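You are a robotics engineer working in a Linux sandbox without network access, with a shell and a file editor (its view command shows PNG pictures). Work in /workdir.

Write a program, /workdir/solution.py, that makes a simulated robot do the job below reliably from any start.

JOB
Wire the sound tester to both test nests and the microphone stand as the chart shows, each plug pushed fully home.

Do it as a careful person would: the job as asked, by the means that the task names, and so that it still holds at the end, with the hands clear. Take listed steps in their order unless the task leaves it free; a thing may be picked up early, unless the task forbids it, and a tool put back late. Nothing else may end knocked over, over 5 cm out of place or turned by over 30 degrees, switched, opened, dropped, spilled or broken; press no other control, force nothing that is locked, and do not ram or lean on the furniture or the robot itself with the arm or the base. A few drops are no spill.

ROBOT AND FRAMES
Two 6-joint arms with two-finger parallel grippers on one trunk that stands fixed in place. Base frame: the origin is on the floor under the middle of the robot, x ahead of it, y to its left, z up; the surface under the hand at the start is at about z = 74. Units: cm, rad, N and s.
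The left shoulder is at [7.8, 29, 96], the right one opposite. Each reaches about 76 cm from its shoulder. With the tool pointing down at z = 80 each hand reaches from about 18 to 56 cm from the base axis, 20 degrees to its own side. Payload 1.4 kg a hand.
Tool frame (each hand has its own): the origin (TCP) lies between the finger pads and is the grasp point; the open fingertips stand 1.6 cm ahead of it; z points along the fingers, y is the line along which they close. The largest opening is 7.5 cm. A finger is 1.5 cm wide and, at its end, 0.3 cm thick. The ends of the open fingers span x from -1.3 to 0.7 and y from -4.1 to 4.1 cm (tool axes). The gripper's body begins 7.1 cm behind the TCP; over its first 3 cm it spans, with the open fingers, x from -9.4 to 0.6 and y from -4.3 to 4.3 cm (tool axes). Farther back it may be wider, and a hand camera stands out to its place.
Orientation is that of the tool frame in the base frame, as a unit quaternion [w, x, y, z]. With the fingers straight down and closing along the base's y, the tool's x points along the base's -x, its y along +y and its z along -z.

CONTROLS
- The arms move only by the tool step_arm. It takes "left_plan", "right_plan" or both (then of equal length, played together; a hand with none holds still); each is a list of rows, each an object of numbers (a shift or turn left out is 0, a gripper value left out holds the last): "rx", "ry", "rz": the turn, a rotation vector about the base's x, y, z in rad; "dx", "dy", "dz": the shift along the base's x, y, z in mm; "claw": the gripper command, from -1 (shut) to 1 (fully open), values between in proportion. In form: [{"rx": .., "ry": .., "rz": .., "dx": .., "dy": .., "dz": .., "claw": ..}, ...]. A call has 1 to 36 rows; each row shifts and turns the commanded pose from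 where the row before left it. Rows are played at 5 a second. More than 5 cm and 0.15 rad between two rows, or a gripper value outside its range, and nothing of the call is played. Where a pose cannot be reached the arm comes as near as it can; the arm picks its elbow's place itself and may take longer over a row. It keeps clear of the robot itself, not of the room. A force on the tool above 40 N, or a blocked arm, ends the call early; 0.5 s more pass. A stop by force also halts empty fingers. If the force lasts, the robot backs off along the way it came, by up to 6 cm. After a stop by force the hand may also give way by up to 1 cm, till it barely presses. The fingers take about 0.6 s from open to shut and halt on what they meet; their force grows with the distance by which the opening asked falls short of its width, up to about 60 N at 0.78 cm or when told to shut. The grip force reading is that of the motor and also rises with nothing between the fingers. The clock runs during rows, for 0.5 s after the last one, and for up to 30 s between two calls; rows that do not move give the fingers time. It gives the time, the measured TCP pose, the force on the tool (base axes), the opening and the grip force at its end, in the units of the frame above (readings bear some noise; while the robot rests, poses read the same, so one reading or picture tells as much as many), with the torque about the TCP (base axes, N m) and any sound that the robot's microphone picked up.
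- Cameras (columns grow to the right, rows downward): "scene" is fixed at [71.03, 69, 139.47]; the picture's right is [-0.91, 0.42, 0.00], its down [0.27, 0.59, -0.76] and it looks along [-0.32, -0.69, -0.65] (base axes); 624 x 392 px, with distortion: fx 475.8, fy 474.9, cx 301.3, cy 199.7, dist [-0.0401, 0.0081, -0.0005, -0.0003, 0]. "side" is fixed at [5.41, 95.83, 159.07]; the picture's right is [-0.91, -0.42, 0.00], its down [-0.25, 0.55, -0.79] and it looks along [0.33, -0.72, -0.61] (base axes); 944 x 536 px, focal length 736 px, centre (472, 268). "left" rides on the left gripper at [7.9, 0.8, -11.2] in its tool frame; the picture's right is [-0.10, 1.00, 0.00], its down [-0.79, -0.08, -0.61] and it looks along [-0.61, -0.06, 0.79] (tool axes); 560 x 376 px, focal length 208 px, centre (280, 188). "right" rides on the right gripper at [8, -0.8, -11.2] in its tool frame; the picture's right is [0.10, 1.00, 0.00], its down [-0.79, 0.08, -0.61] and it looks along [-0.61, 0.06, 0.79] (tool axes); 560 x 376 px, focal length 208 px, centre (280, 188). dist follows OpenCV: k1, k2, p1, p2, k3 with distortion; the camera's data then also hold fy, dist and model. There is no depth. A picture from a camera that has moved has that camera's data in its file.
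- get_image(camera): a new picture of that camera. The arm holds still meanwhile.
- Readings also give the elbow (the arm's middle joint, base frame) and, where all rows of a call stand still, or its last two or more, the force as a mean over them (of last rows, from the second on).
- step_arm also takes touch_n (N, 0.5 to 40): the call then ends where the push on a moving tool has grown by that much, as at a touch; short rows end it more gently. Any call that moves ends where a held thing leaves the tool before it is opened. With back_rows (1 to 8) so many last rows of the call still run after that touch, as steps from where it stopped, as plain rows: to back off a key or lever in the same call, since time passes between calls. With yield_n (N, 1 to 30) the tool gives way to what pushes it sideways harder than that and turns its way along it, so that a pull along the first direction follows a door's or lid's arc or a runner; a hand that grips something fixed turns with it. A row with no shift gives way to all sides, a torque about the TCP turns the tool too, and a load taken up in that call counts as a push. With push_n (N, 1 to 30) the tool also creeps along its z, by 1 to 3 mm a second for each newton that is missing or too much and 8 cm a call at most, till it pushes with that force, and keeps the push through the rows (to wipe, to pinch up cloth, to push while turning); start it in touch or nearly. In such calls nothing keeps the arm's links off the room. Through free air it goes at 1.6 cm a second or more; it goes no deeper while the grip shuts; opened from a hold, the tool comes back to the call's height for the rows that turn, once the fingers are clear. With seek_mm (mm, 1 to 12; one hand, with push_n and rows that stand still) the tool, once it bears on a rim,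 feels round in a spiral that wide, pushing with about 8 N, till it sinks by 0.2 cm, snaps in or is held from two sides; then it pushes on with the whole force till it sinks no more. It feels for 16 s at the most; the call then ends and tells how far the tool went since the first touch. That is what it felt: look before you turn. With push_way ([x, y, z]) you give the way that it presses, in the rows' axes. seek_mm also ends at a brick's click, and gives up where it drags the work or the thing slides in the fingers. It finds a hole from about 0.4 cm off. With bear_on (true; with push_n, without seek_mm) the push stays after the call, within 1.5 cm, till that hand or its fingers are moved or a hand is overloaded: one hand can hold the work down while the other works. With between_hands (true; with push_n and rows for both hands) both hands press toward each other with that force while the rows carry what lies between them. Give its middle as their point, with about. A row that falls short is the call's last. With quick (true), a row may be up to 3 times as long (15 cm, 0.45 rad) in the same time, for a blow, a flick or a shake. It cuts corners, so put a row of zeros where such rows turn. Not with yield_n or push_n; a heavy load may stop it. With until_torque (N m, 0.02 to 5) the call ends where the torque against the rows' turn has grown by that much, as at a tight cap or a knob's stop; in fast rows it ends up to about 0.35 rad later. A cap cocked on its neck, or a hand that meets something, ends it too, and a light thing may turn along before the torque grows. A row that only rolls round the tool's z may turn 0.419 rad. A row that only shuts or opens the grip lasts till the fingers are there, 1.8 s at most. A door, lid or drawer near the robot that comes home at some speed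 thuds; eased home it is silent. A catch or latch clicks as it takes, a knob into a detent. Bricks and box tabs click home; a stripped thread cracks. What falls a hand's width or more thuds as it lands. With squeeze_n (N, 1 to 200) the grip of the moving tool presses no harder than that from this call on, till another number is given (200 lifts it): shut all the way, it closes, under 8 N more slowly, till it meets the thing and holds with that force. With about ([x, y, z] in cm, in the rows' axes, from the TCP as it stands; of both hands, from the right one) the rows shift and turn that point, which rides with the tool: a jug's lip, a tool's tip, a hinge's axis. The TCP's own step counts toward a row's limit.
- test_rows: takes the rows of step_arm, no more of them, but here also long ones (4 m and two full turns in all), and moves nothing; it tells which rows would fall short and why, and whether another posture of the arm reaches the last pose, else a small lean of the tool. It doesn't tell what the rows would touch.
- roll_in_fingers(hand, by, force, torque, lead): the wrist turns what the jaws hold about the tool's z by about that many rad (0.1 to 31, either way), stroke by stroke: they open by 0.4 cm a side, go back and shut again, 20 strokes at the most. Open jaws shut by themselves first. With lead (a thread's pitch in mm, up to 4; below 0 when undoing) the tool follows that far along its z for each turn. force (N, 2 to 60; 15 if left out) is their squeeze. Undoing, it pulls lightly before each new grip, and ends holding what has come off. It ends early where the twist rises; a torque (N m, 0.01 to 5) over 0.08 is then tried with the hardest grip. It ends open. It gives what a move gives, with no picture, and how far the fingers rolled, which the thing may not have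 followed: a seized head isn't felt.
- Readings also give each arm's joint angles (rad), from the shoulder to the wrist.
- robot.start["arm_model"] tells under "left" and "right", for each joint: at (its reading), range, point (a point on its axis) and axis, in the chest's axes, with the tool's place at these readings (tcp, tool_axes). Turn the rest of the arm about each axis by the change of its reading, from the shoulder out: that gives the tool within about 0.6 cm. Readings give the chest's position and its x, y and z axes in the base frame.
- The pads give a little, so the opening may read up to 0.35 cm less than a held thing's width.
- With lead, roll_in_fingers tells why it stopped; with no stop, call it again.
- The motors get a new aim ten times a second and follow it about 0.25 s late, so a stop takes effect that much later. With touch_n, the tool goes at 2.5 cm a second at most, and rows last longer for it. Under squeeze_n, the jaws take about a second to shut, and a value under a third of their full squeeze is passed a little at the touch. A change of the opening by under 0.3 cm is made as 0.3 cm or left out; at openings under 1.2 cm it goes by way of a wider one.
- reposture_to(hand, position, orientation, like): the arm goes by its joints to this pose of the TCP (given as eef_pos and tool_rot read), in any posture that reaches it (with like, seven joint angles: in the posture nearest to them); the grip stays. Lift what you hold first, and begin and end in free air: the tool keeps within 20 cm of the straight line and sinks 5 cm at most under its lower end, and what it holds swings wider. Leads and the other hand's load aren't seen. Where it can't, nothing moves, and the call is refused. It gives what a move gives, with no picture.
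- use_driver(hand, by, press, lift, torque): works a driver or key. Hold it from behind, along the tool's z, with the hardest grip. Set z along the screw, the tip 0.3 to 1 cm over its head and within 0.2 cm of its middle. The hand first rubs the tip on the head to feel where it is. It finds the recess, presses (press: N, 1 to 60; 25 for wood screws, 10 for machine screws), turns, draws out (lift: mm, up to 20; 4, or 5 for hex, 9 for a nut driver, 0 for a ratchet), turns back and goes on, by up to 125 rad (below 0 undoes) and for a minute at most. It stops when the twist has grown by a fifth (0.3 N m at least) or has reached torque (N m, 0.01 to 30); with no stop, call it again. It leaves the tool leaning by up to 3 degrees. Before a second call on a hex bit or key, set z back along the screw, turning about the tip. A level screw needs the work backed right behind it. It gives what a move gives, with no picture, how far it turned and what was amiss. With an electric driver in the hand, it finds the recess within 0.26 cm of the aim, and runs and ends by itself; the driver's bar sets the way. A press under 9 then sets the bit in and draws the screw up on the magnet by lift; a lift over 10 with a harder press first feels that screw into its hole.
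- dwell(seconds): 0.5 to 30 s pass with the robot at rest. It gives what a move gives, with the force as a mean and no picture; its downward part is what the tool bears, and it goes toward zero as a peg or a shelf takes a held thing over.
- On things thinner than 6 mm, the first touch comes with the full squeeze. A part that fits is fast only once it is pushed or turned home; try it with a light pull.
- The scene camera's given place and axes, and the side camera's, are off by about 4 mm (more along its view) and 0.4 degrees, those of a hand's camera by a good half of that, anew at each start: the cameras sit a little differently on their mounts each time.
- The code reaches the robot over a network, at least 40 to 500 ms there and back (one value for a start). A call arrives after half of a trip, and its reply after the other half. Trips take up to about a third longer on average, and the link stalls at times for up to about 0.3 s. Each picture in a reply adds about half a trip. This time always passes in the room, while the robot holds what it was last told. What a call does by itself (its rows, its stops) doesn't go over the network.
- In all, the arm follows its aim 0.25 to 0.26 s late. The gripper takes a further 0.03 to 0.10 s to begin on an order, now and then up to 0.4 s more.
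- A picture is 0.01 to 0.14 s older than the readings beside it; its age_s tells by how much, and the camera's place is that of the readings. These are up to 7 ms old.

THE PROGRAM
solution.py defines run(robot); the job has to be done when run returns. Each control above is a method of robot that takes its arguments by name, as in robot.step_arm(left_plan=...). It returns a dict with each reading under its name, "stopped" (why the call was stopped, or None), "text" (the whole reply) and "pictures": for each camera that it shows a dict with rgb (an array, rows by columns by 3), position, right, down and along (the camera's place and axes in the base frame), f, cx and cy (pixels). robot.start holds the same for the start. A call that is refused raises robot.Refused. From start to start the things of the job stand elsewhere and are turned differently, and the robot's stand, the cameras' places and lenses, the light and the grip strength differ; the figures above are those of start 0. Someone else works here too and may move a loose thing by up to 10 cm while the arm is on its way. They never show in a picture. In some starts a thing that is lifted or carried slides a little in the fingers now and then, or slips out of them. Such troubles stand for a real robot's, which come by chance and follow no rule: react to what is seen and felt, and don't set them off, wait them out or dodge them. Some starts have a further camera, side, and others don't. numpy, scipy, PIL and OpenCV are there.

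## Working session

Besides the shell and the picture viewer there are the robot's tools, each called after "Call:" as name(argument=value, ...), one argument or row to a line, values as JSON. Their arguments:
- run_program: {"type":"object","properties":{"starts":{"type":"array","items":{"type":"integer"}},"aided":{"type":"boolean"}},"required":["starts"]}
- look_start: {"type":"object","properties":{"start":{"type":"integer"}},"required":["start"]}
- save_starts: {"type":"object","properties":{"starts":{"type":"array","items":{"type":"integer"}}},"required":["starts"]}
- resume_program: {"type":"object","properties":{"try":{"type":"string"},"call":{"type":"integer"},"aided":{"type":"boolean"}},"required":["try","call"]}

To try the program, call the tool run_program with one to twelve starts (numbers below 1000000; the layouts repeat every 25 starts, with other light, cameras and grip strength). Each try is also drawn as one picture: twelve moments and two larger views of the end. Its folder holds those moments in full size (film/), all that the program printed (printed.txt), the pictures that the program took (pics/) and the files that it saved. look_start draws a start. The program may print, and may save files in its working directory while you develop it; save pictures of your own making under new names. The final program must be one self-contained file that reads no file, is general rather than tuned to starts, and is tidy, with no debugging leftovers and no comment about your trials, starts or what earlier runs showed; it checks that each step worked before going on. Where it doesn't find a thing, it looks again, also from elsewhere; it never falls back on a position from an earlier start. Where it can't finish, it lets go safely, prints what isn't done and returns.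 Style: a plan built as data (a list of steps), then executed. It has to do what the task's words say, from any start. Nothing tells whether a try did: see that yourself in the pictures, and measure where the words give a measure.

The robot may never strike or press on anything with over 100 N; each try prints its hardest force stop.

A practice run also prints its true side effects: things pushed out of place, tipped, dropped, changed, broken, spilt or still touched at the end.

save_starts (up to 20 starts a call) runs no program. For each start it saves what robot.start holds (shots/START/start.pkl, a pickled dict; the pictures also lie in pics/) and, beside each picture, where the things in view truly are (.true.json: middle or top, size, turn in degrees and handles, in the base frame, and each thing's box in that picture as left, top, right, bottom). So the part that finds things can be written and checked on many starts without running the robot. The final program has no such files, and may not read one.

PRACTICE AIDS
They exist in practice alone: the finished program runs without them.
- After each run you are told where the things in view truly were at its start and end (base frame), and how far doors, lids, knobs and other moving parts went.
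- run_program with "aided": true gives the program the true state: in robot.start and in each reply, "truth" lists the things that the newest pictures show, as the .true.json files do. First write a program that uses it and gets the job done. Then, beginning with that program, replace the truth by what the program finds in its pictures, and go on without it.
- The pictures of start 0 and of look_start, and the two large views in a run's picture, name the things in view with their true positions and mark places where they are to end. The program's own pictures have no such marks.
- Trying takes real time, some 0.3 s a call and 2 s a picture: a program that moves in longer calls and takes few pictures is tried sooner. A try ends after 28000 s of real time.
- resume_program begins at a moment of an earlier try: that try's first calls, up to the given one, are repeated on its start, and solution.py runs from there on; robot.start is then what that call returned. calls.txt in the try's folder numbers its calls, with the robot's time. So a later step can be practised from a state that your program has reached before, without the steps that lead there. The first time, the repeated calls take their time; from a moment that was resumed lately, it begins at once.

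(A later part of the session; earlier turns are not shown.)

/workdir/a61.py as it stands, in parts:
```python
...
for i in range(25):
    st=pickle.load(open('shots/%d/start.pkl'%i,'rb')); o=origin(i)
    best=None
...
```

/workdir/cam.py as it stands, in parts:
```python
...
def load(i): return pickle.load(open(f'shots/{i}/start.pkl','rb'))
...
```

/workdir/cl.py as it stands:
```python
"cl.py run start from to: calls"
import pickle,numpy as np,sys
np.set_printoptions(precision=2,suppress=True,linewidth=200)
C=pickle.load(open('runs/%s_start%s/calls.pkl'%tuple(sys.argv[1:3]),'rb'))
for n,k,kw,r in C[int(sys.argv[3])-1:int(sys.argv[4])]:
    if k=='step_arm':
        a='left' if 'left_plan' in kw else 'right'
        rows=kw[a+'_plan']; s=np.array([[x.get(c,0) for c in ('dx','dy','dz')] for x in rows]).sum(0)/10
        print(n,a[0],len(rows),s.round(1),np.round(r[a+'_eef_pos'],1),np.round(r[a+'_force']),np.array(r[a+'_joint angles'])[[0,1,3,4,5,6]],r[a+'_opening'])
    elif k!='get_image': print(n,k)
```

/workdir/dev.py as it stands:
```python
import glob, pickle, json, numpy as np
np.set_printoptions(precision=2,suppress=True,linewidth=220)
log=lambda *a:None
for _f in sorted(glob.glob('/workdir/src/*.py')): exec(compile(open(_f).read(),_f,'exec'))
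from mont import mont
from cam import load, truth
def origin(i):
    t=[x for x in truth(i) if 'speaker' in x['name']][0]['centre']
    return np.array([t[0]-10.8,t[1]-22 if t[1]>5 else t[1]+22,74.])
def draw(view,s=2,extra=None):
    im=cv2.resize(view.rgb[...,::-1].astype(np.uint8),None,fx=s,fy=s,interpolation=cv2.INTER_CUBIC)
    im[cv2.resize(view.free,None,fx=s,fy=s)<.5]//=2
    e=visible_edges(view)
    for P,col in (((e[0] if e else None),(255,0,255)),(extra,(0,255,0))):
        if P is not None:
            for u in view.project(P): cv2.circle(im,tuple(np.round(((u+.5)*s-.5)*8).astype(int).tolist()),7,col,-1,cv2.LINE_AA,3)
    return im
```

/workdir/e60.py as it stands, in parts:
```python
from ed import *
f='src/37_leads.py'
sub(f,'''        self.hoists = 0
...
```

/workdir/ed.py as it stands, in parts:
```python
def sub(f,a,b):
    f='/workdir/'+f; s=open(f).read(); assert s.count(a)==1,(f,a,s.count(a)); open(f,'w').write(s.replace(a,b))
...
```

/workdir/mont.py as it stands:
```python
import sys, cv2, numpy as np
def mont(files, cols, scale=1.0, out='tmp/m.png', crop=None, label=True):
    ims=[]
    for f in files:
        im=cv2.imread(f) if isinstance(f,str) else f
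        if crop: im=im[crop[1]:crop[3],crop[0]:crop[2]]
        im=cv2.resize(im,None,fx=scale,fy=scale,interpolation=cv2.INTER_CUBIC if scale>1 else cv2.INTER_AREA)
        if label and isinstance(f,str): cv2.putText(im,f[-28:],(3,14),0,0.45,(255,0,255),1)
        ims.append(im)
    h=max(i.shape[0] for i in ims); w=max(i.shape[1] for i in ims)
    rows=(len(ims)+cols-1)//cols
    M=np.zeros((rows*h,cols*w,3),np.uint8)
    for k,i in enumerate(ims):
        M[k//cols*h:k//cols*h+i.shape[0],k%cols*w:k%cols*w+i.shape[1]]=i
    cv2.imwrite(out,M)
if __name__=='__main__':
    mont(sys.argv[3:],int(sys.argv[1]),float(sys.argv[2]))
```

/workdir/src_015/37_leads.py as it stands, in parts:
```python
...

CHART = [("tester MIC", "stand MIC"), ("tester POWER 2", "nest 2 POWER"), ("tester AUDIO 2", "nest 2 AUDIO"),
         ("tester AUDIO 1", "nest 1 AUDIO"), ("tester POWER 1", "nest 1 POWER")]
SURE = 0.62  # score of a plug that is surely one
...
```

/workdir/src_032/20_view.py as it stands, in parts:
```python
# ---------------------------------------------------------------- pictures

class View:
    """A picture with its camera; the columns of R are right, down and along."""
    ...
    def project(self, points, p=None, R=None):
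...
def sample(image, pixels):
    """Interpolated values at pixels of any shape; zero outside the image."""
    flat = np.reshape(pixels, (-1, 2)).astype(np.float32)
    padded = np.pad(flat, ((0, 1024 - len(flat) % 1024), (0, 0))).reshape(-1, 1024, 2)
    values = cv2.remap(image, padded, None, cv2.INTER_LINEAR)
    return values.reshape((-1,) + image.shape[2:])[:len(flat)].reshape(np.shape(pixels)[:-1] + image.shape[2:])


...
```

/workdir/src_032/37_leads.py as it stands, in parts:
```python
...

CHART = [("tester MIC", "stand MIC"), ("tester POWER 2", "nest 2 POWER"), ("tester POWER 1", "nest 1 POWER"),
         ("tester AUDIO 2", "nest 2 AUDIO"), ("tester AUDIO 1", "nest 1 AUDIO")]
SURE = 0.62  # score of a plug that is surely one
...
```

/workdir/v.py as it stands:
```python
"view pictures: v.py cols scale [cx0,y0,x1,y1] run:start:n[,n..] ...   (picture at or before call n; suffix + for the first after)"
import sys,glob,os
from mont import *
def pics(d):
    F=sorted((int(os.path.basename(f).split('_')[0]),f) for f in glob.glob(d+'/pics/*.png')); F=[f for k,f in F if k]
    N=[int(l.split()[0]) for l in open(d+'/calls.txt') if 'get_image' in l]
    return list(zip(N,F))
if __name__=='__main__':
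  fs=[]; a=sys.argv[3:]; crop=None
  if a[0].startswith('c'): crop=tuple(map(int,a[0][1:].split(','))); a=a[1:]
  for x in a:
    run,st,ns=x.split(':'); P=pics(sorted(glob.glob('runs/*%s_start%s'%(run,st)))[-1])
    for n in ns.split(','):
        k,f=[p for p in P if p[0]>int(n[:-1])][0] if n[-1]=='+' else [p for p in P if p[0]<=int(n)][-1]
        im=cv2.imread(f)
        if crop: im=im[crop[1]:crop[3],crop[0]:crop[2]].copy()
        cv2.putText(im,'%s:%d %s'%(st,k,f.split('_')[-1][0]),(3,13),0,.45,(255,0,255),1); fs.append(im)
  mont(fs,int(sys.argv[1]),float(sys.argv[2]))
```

View /workdir/tmp/m.png

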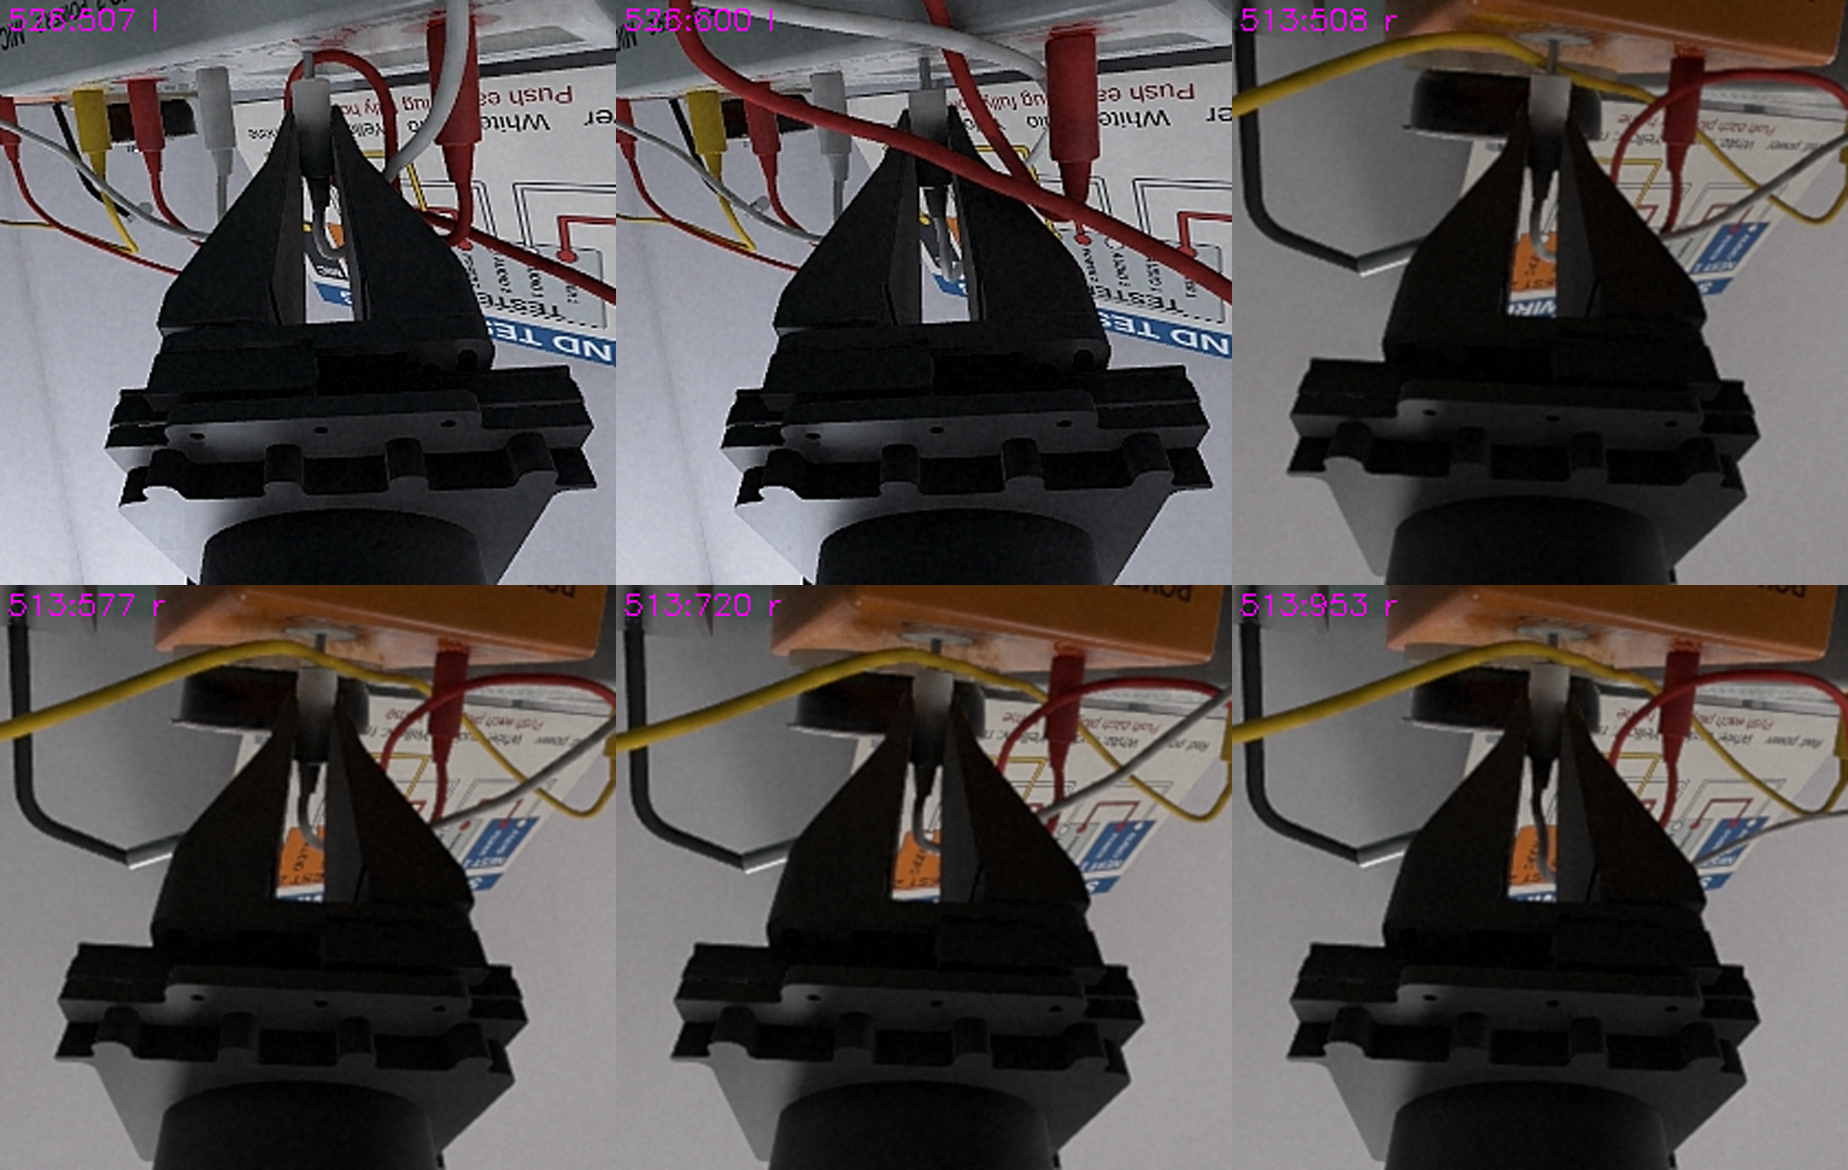

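```bash
cd /workdir && python3 cl.py 032 526 516 536 | cut -c1-200; python3 cl.py 032 542 750 768 | cut -c1-200; python3 v.py 3 1.15 032:542:535,739,768+ 031:520:565,594 032:526:535,537,543,622
```

```text
516 l 16 [-0.9  0.7 -0.9] [47.8  1.6 78.4] [-10.   7.  24.] [ 0.59  0.7   2.1  -0.64  1.56 -0.01] 1.09
517 l 8 [11.9 -7.6 12.9] [48.4  1.2 79.4] [-1.  1. -0.] [ 0.59  0.68  2.09 -0.66  1.55  0.  ] 1.09
518 l 6 [ 2.9 -2.3  6.1] [48.4  1.  79.6] [-6.  4. -6.] [ 0.59  0.68  2.08 -0.63  1.55  0.  ] 1.09
519 l 5 [ 1.3 -0.3  3. ] [48.5  1.1 79.7] [ -3.   2. -11.] [ 0.59  0.68  2.08 -0.63  1.55  0.  ] 1.09
520 l 5 [ 0.6 -1.   3. ] [48.5  0.9 79.8] [ -4.   2. -12.] [ 0.59  0.68  2.08 -0.63  1.55  0.  ] 1.09
521 l 5 [ 1.  -0.1  3.1] [48.6  1.  79.8] [ -4.   2. -16.] [ 0.59  0.68  2.08 -0.63  1.55  0.  ] 1.09
522 l 16 [ 0.2 -0.8  3.2] [54.1 -0.6 91.5] [-2.  5. -4.] [ 0.57  0.57  2.   -0.78  1.6  -0.02] 1.09
523 l 16 [ -7.5   4.5 -15.6] [48.2  1.  83.7] [ 1. -1.  2.] [ 0.6   0.55  2.06 -0.48  1.55 -0.  ] 1.09
524 l 5 [ 1.5 -0.6  4.1] [48.2  1.  84.9] [ 0.  1. -1.] [ 0.6   0.52  2.05 -0.41  1.55 -0.  ] 1.09
525 l 19 [-16.1   0.8  -7.9] [40.1  1.7 80.5] [8. 6. 4.] [0.69 0.78 1.44 0.77 1.74 0.71] 1.09
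526 reposture_to
527 l 16 [-15.3   4.9  -3.3] [37.5  3.6 80.4] [18.  3.  6.] [0.72 0.53 1.88 0.36 1.76 0.5 ] 1.09
528 reposture_to
529 l 4 [0. 0. 0.] [39.1  3.2 80.9] [4. 0. 0.] [0.72 0.54 1.87 0.32 1.79 0.5 ] 2.21
530 l 3 [ 2.  -0.7  1.9] [39.3  3.2 81.2] [-0.  1. -1.] [0.72 0.54 1.86 0.33 1.8  0.5 ] 2.24
531 reposture_to
532 reposture_to
533 l 12 [-9.8  7.5 14.1] [29.4 10.8 95. ] [-1.  1. -1.] [0.57 0.4  1.5  1.4  1.5  0.57] 2.39
535 r 8 [ 6.  14.9 -3.2] [ 29.2 -23.6  95.2] [-4. -1. -1.] [0.23 0.12 1.82 1.27 1.59 0.27] 2.39
750 l 6 [ 2.  -1.8  5.5] [47.6  5.7 81.7] [-6.  4. -6.] [ 0.52  0.57  2.31 -0.86  1.53  0.03] 1.09
751 l 5 [ 1.  -0.4  3. ] [47.6  5.6 81.8] [ -5.   3. -10.] [ 0.52  0.56  2.3  -0.84  1.54  0.03] 1.09
752 l 5 [ 0.9 -0.2  2.9] [47.7  5.7 82. ] [ -5.   2. -12.] [ 0.51  0.56  2.3  -0.84  1.54  0.03] 1.09
753 l 5 [ 0.5 -0.5  3. ] [47.7  5.6 82.2] [ -5.   2. -16.] [ 0.52  0.56  2.3  -0.84  1.54  0.02] 1.09
754 l 16 [ 0.3 -0.4  3.2] [52.5  4.5 92.9] [-2.  4. -4.] [ 0.5   0.46  2.23 -1.    1.57  0.01] 1.09
755 l 15 [ -6.6   2.9 -13.8] [47.2  5.3 85.7] [ 3. -2. -2.] [ 0.52  0.42  2.29 -0.68  1.53  0.02] 1.09
756 l 5 [ 1.2 -0.3  2.6] [47.3  5.4 87. ] [-1. -1. -3.] [ 0.52  0.38  2.27 -0.61  1.53  0.02] 1.09
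757 l 19 [-15.8  -0.   -9.5] [40.   5.3 81.2] [8. 5. 5.] [0.61 0.6  1.72 0.55 1.7  0.65] 1.09
758 reposture_to
759 l 16 [-9.6  6.5 -3.7] [38.6  9.3 80.8] [ 7. -1.  6.] [0.45 0.41 2.1  0.29 1.56 1.26] 1.09
760 reposture_to
761 l 4 [0. 0. 0.] [39.9  8.8 81.4] [ 2. -1.  2.] [0.45 0.41 2.1  0.25 1.57 1.27] 2.31
762 l 4 [ 1.9 -0.7  2.8] [40.1  8.8 82.4] [ 1.  1. -2.] [0.45 0.39 2.08 0.28 1.57 1.27] 2.35
763 reposture_to
764 reposture_to
765 l 15 [-11.2   5.9  13.7] [28.8 14.8 95.2] [ 0.  0. -1.] [0.45 0.22 1.72 1.28 1.46 0.47] 2.38
767 r 10 [ 5.7 18.9 -2.8] [ 29.2 -19.1  95.5] [-3. -1. -1.] [0.35 0.2  1.73 1.32 1.53 0.33] 2.38
```

View /workdir/tmp/m.png

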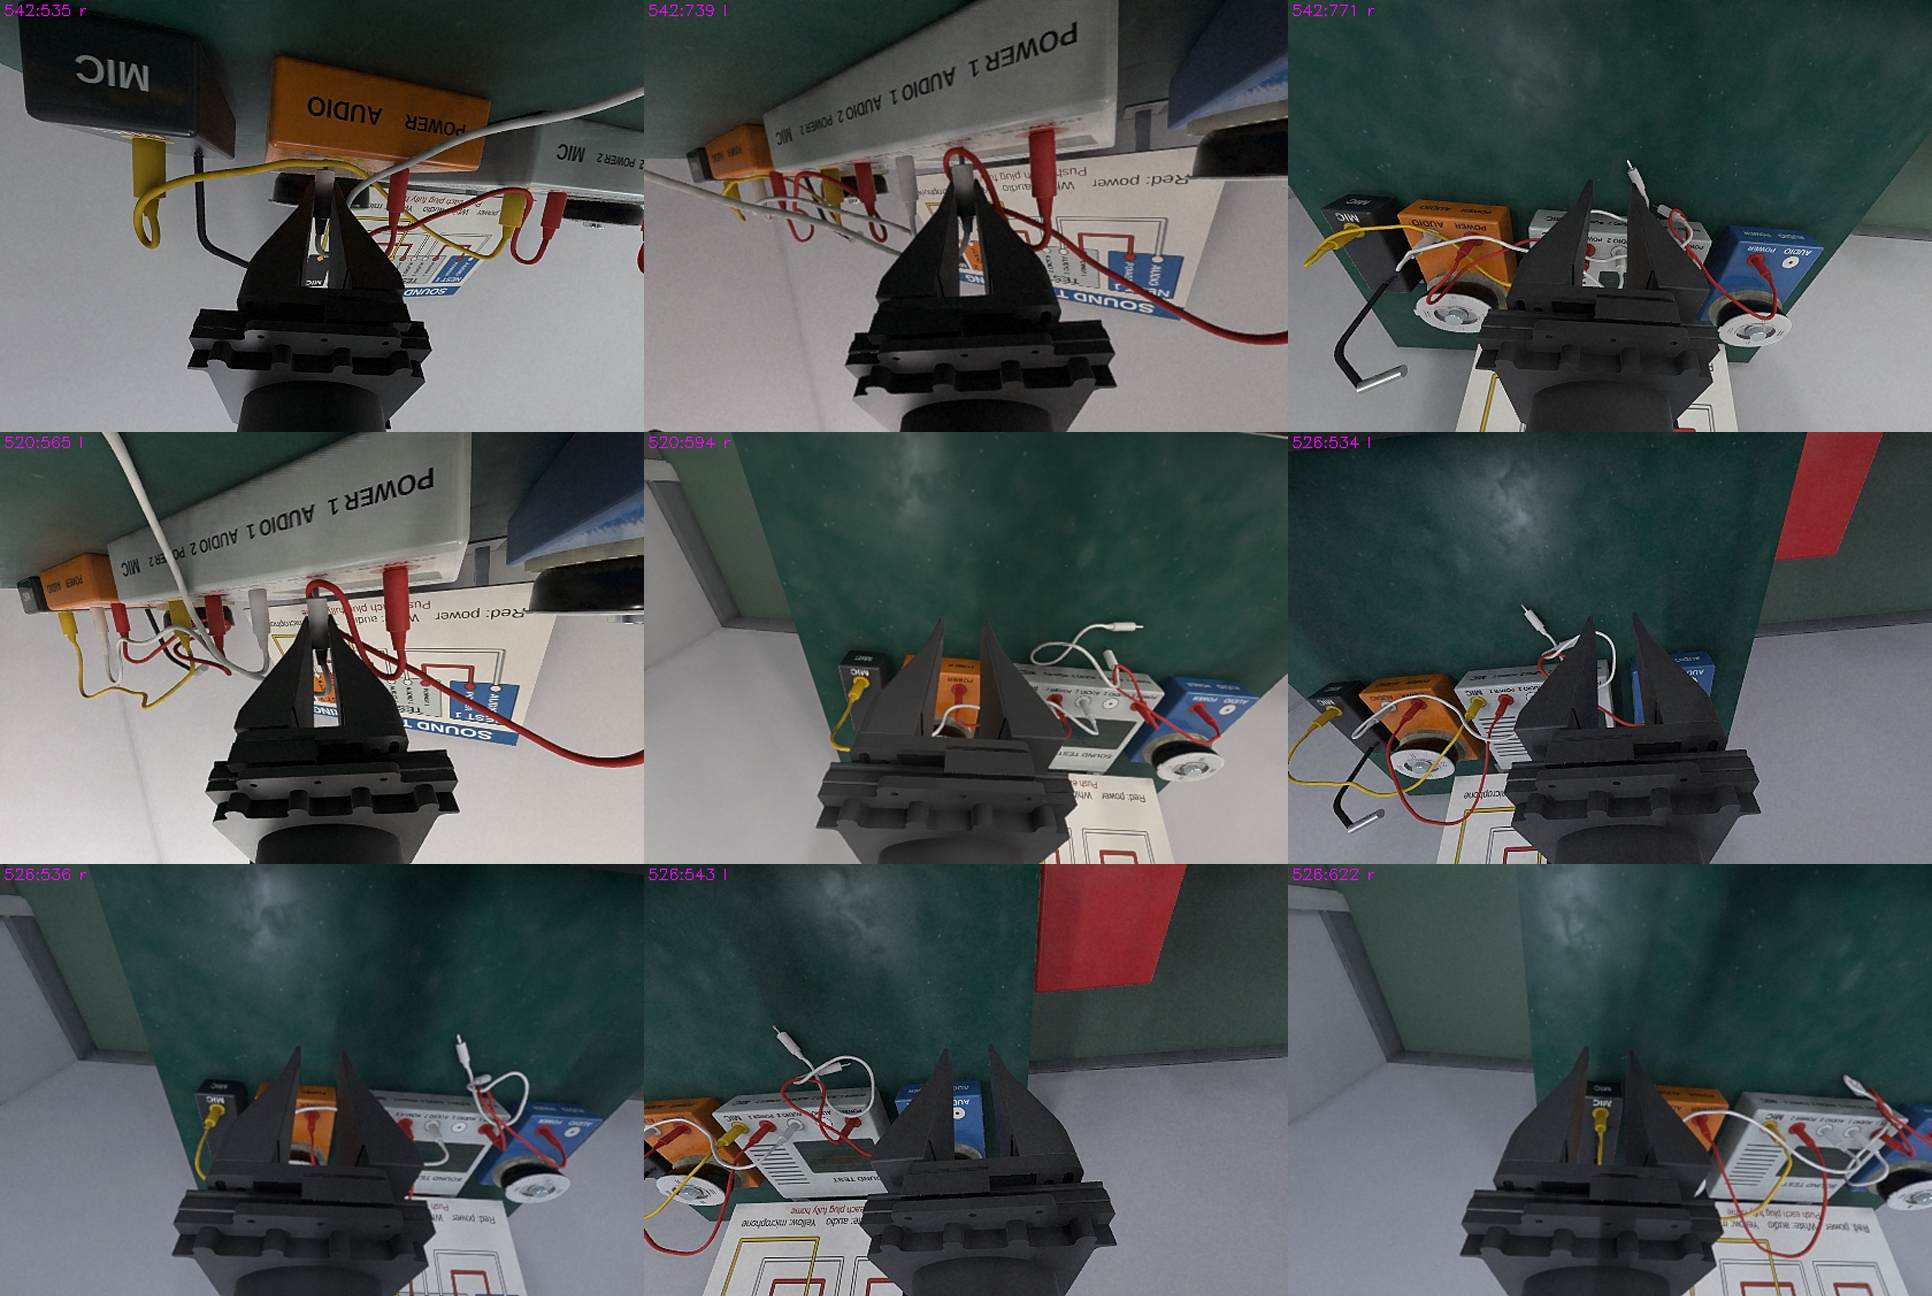

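```bash
cd /workdir && cat > a67.py <<'E'
from dev import *
fs=[]
for i in range(25):
    st=pickle.load(open('shots/%d/start.pkl'%i,'rb')); o=origin(i); best=None
    for name in ('left','right','side'):
        if name not in st['pictures']: continue
        v=View(st['pictures'][name])
        g=np.mgrid[-30:0:0.1,-6:32:0.1,0.3:1].reshape(3,-1).T; sh=np.mgrid[-30:0:0.1,-6:32:0.1].shape[1:]
        w=sample(v.rgb,v.project(g+o)).reshape(*sh,3)[...,::-1].astype(np.uint8)
        sc=(w[:260,100:,2]>110).mean()
        if best is None or sc>best[0]: best=sc,w
    w=best[1].copy(); cv2.putText(w,str(i),(3,15),0,.6,(255,0,255),1); fs.append(w)
mont(fs,5,1)
E
python3 a67.py
```

```text
(no output)
```

View /workdir/tmp/m.png

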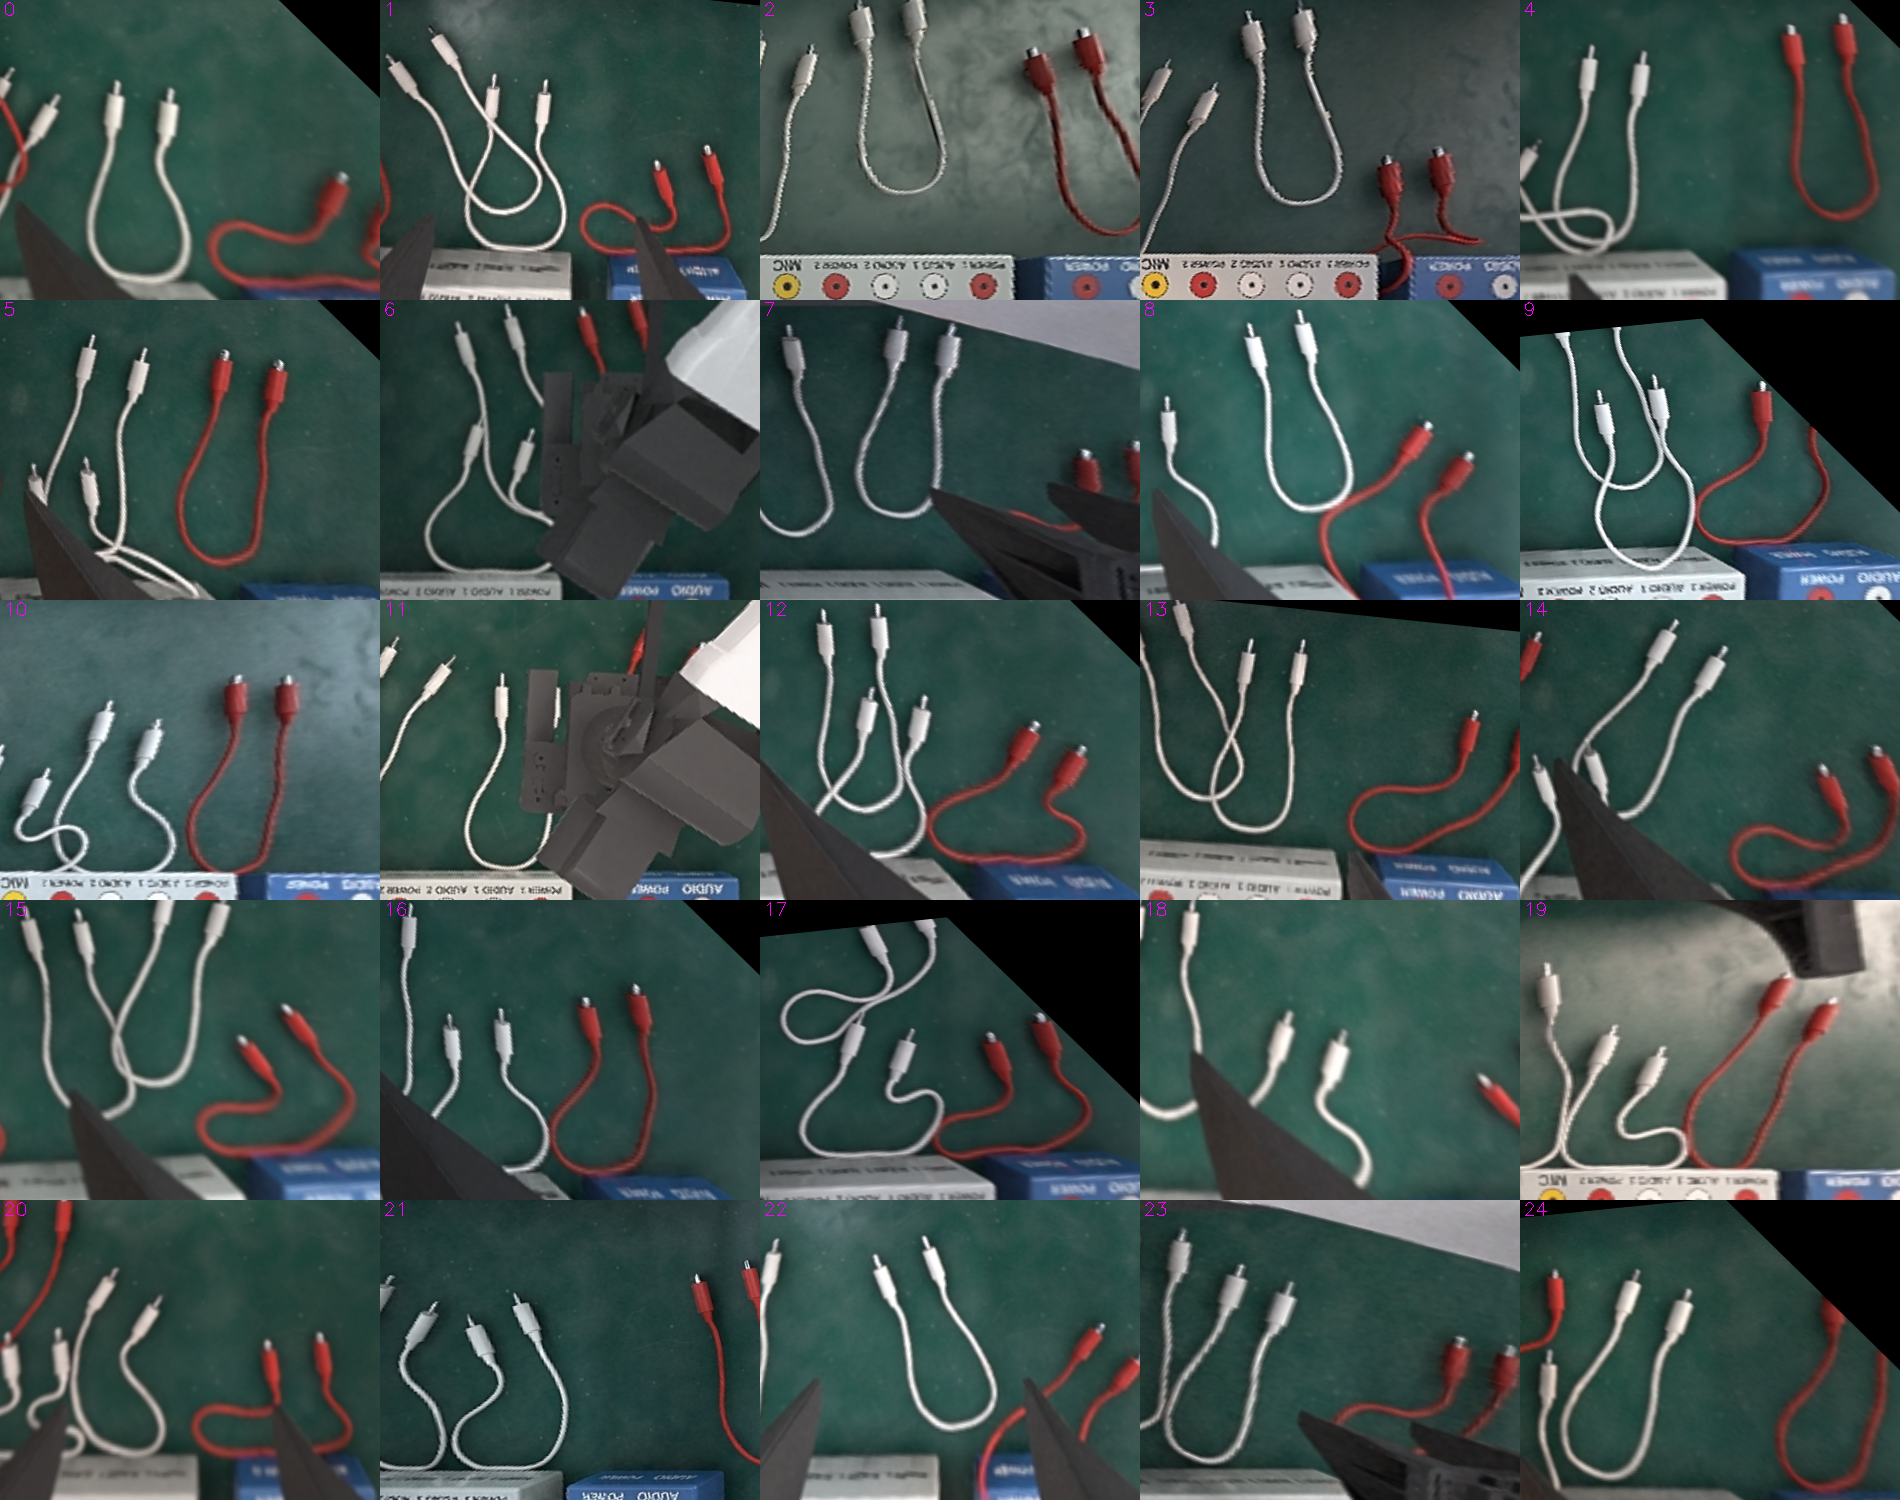

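```bash
cd /workdir && for x in 032_start542:689 031_start520:511; do awk "/#${x#*:} /{f=1} f" runs/${x%:*}/out.txt | grep -m5 -o "\(before\|pressed\|seen.*\) #[0-9]*" | grep -o "#.*" | xargs; done; python3 v.py 4 0.86 032:526:443,452,467,469 032:542:693,702,717,719 031:520:515,524,539,541
```

```text
#702 #708 #716 #718 #720
#529 #537 #545 #547 #549
```

View /workdir/tmp/m.png

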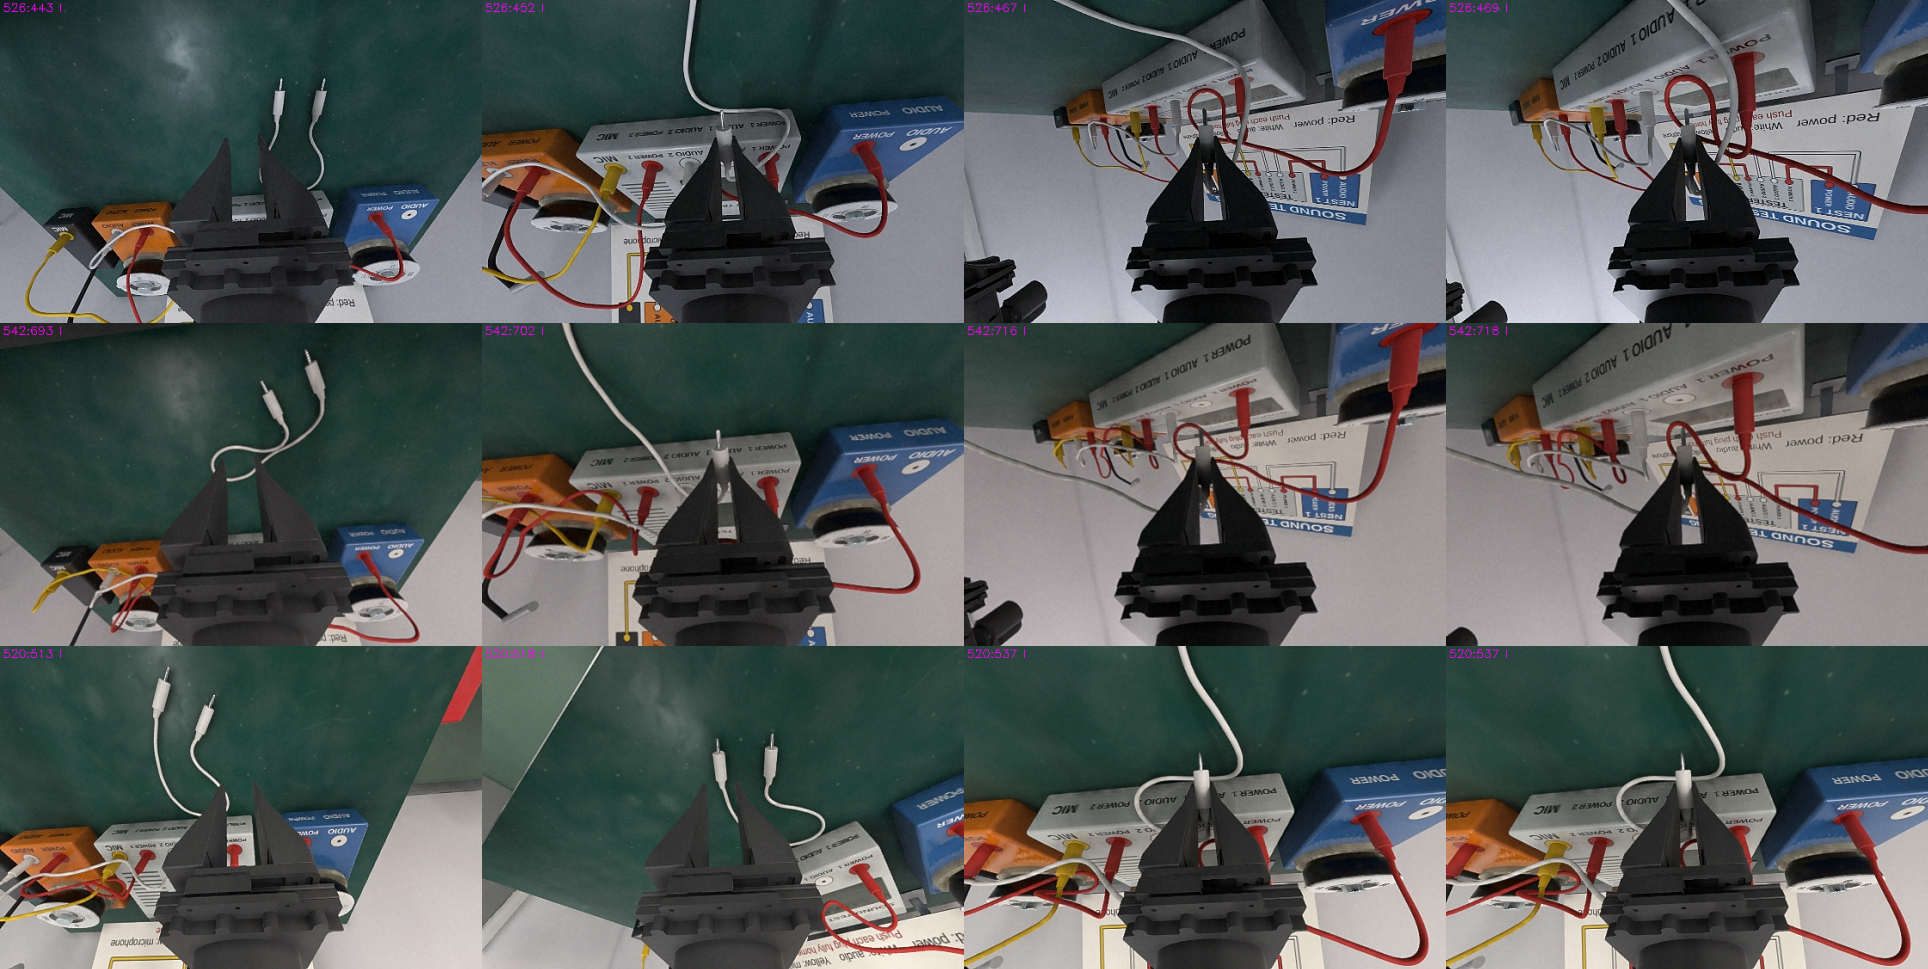

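```bash
cd /workdir && python3 - <<'E'
from ed import *
sub('src/37_leads.py','''CHART = [("tester MIC", "stand MIC"), ("tester POWER 2", "nest 2 POWER"), ("tester POWER 1", "nest 1 POWER"),
         ("tester AUDIO 2", "nest 2 AUDIO"), ("tester AUDIO 1", "nest 1 AUDIO")]''','''CHART = [("tester MIC", "stand MIC"), ("tester POWER 2", "nest 2 POWER"), ("tester AUDIO 2", "nest 2 AUDIO"),
         ("tester AUDIO 1", "nest 1 AUDIO"), ("tester POWER 1", "nest 1 POWER")]''')
E
./mk.sh d && rm -rf src_033 && cp -r src src_033 && cat wl.py
```

```text
1844 solution.py
"wl.py run start [from pattern]: compact log"
import sys,re
T=open('runs/%s_start%s/out.txt'%tuple(sys.argv[1:3])).read().replace('np.float64','').split('\n')
pat=sys.argv[3] if len(sys.argv)>3 else 'AUDIO'
i=[k for k,l in enumerate(T) if l.startswith('== ') and pat in l][0]-1; out=''
for l in T[i:]:
    s=l.strip()
    if s.startswith('survey'): out+='\nS%s #%s '%(s.split()[1],s.split(' #')[1])
    elif s.startswith('== '): out+='['+s[3:].split(' t=')[0].replace('tester ','T').replace('nest ','N').replace('AUDIO','A')+'] '
    elif s.startswith(('roll','relocate')): out+=' '.join(s.split()[:4]).replace(' False','')+' '+s.split()[5]+' '
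    elif s.startswith('SETBACK'): out+='!!'+s[8:40]+' '
    elif s.startswith('TEXT') and 'snap' not in s: out+='<'+s[5:34]+'> '
    elif s.startswith('before'): out+='t'
    elif s.startswith('peck'): out+='.'
    elif s.startswith('snapped'): out+='OK ' if 'True' in s else 'nosnap '
    elif s.startswith('margins'): out+='m%.1f '%min(map(float,re.findall(r'[\d.]+',s)))
print(sys.argv[2],out)
```

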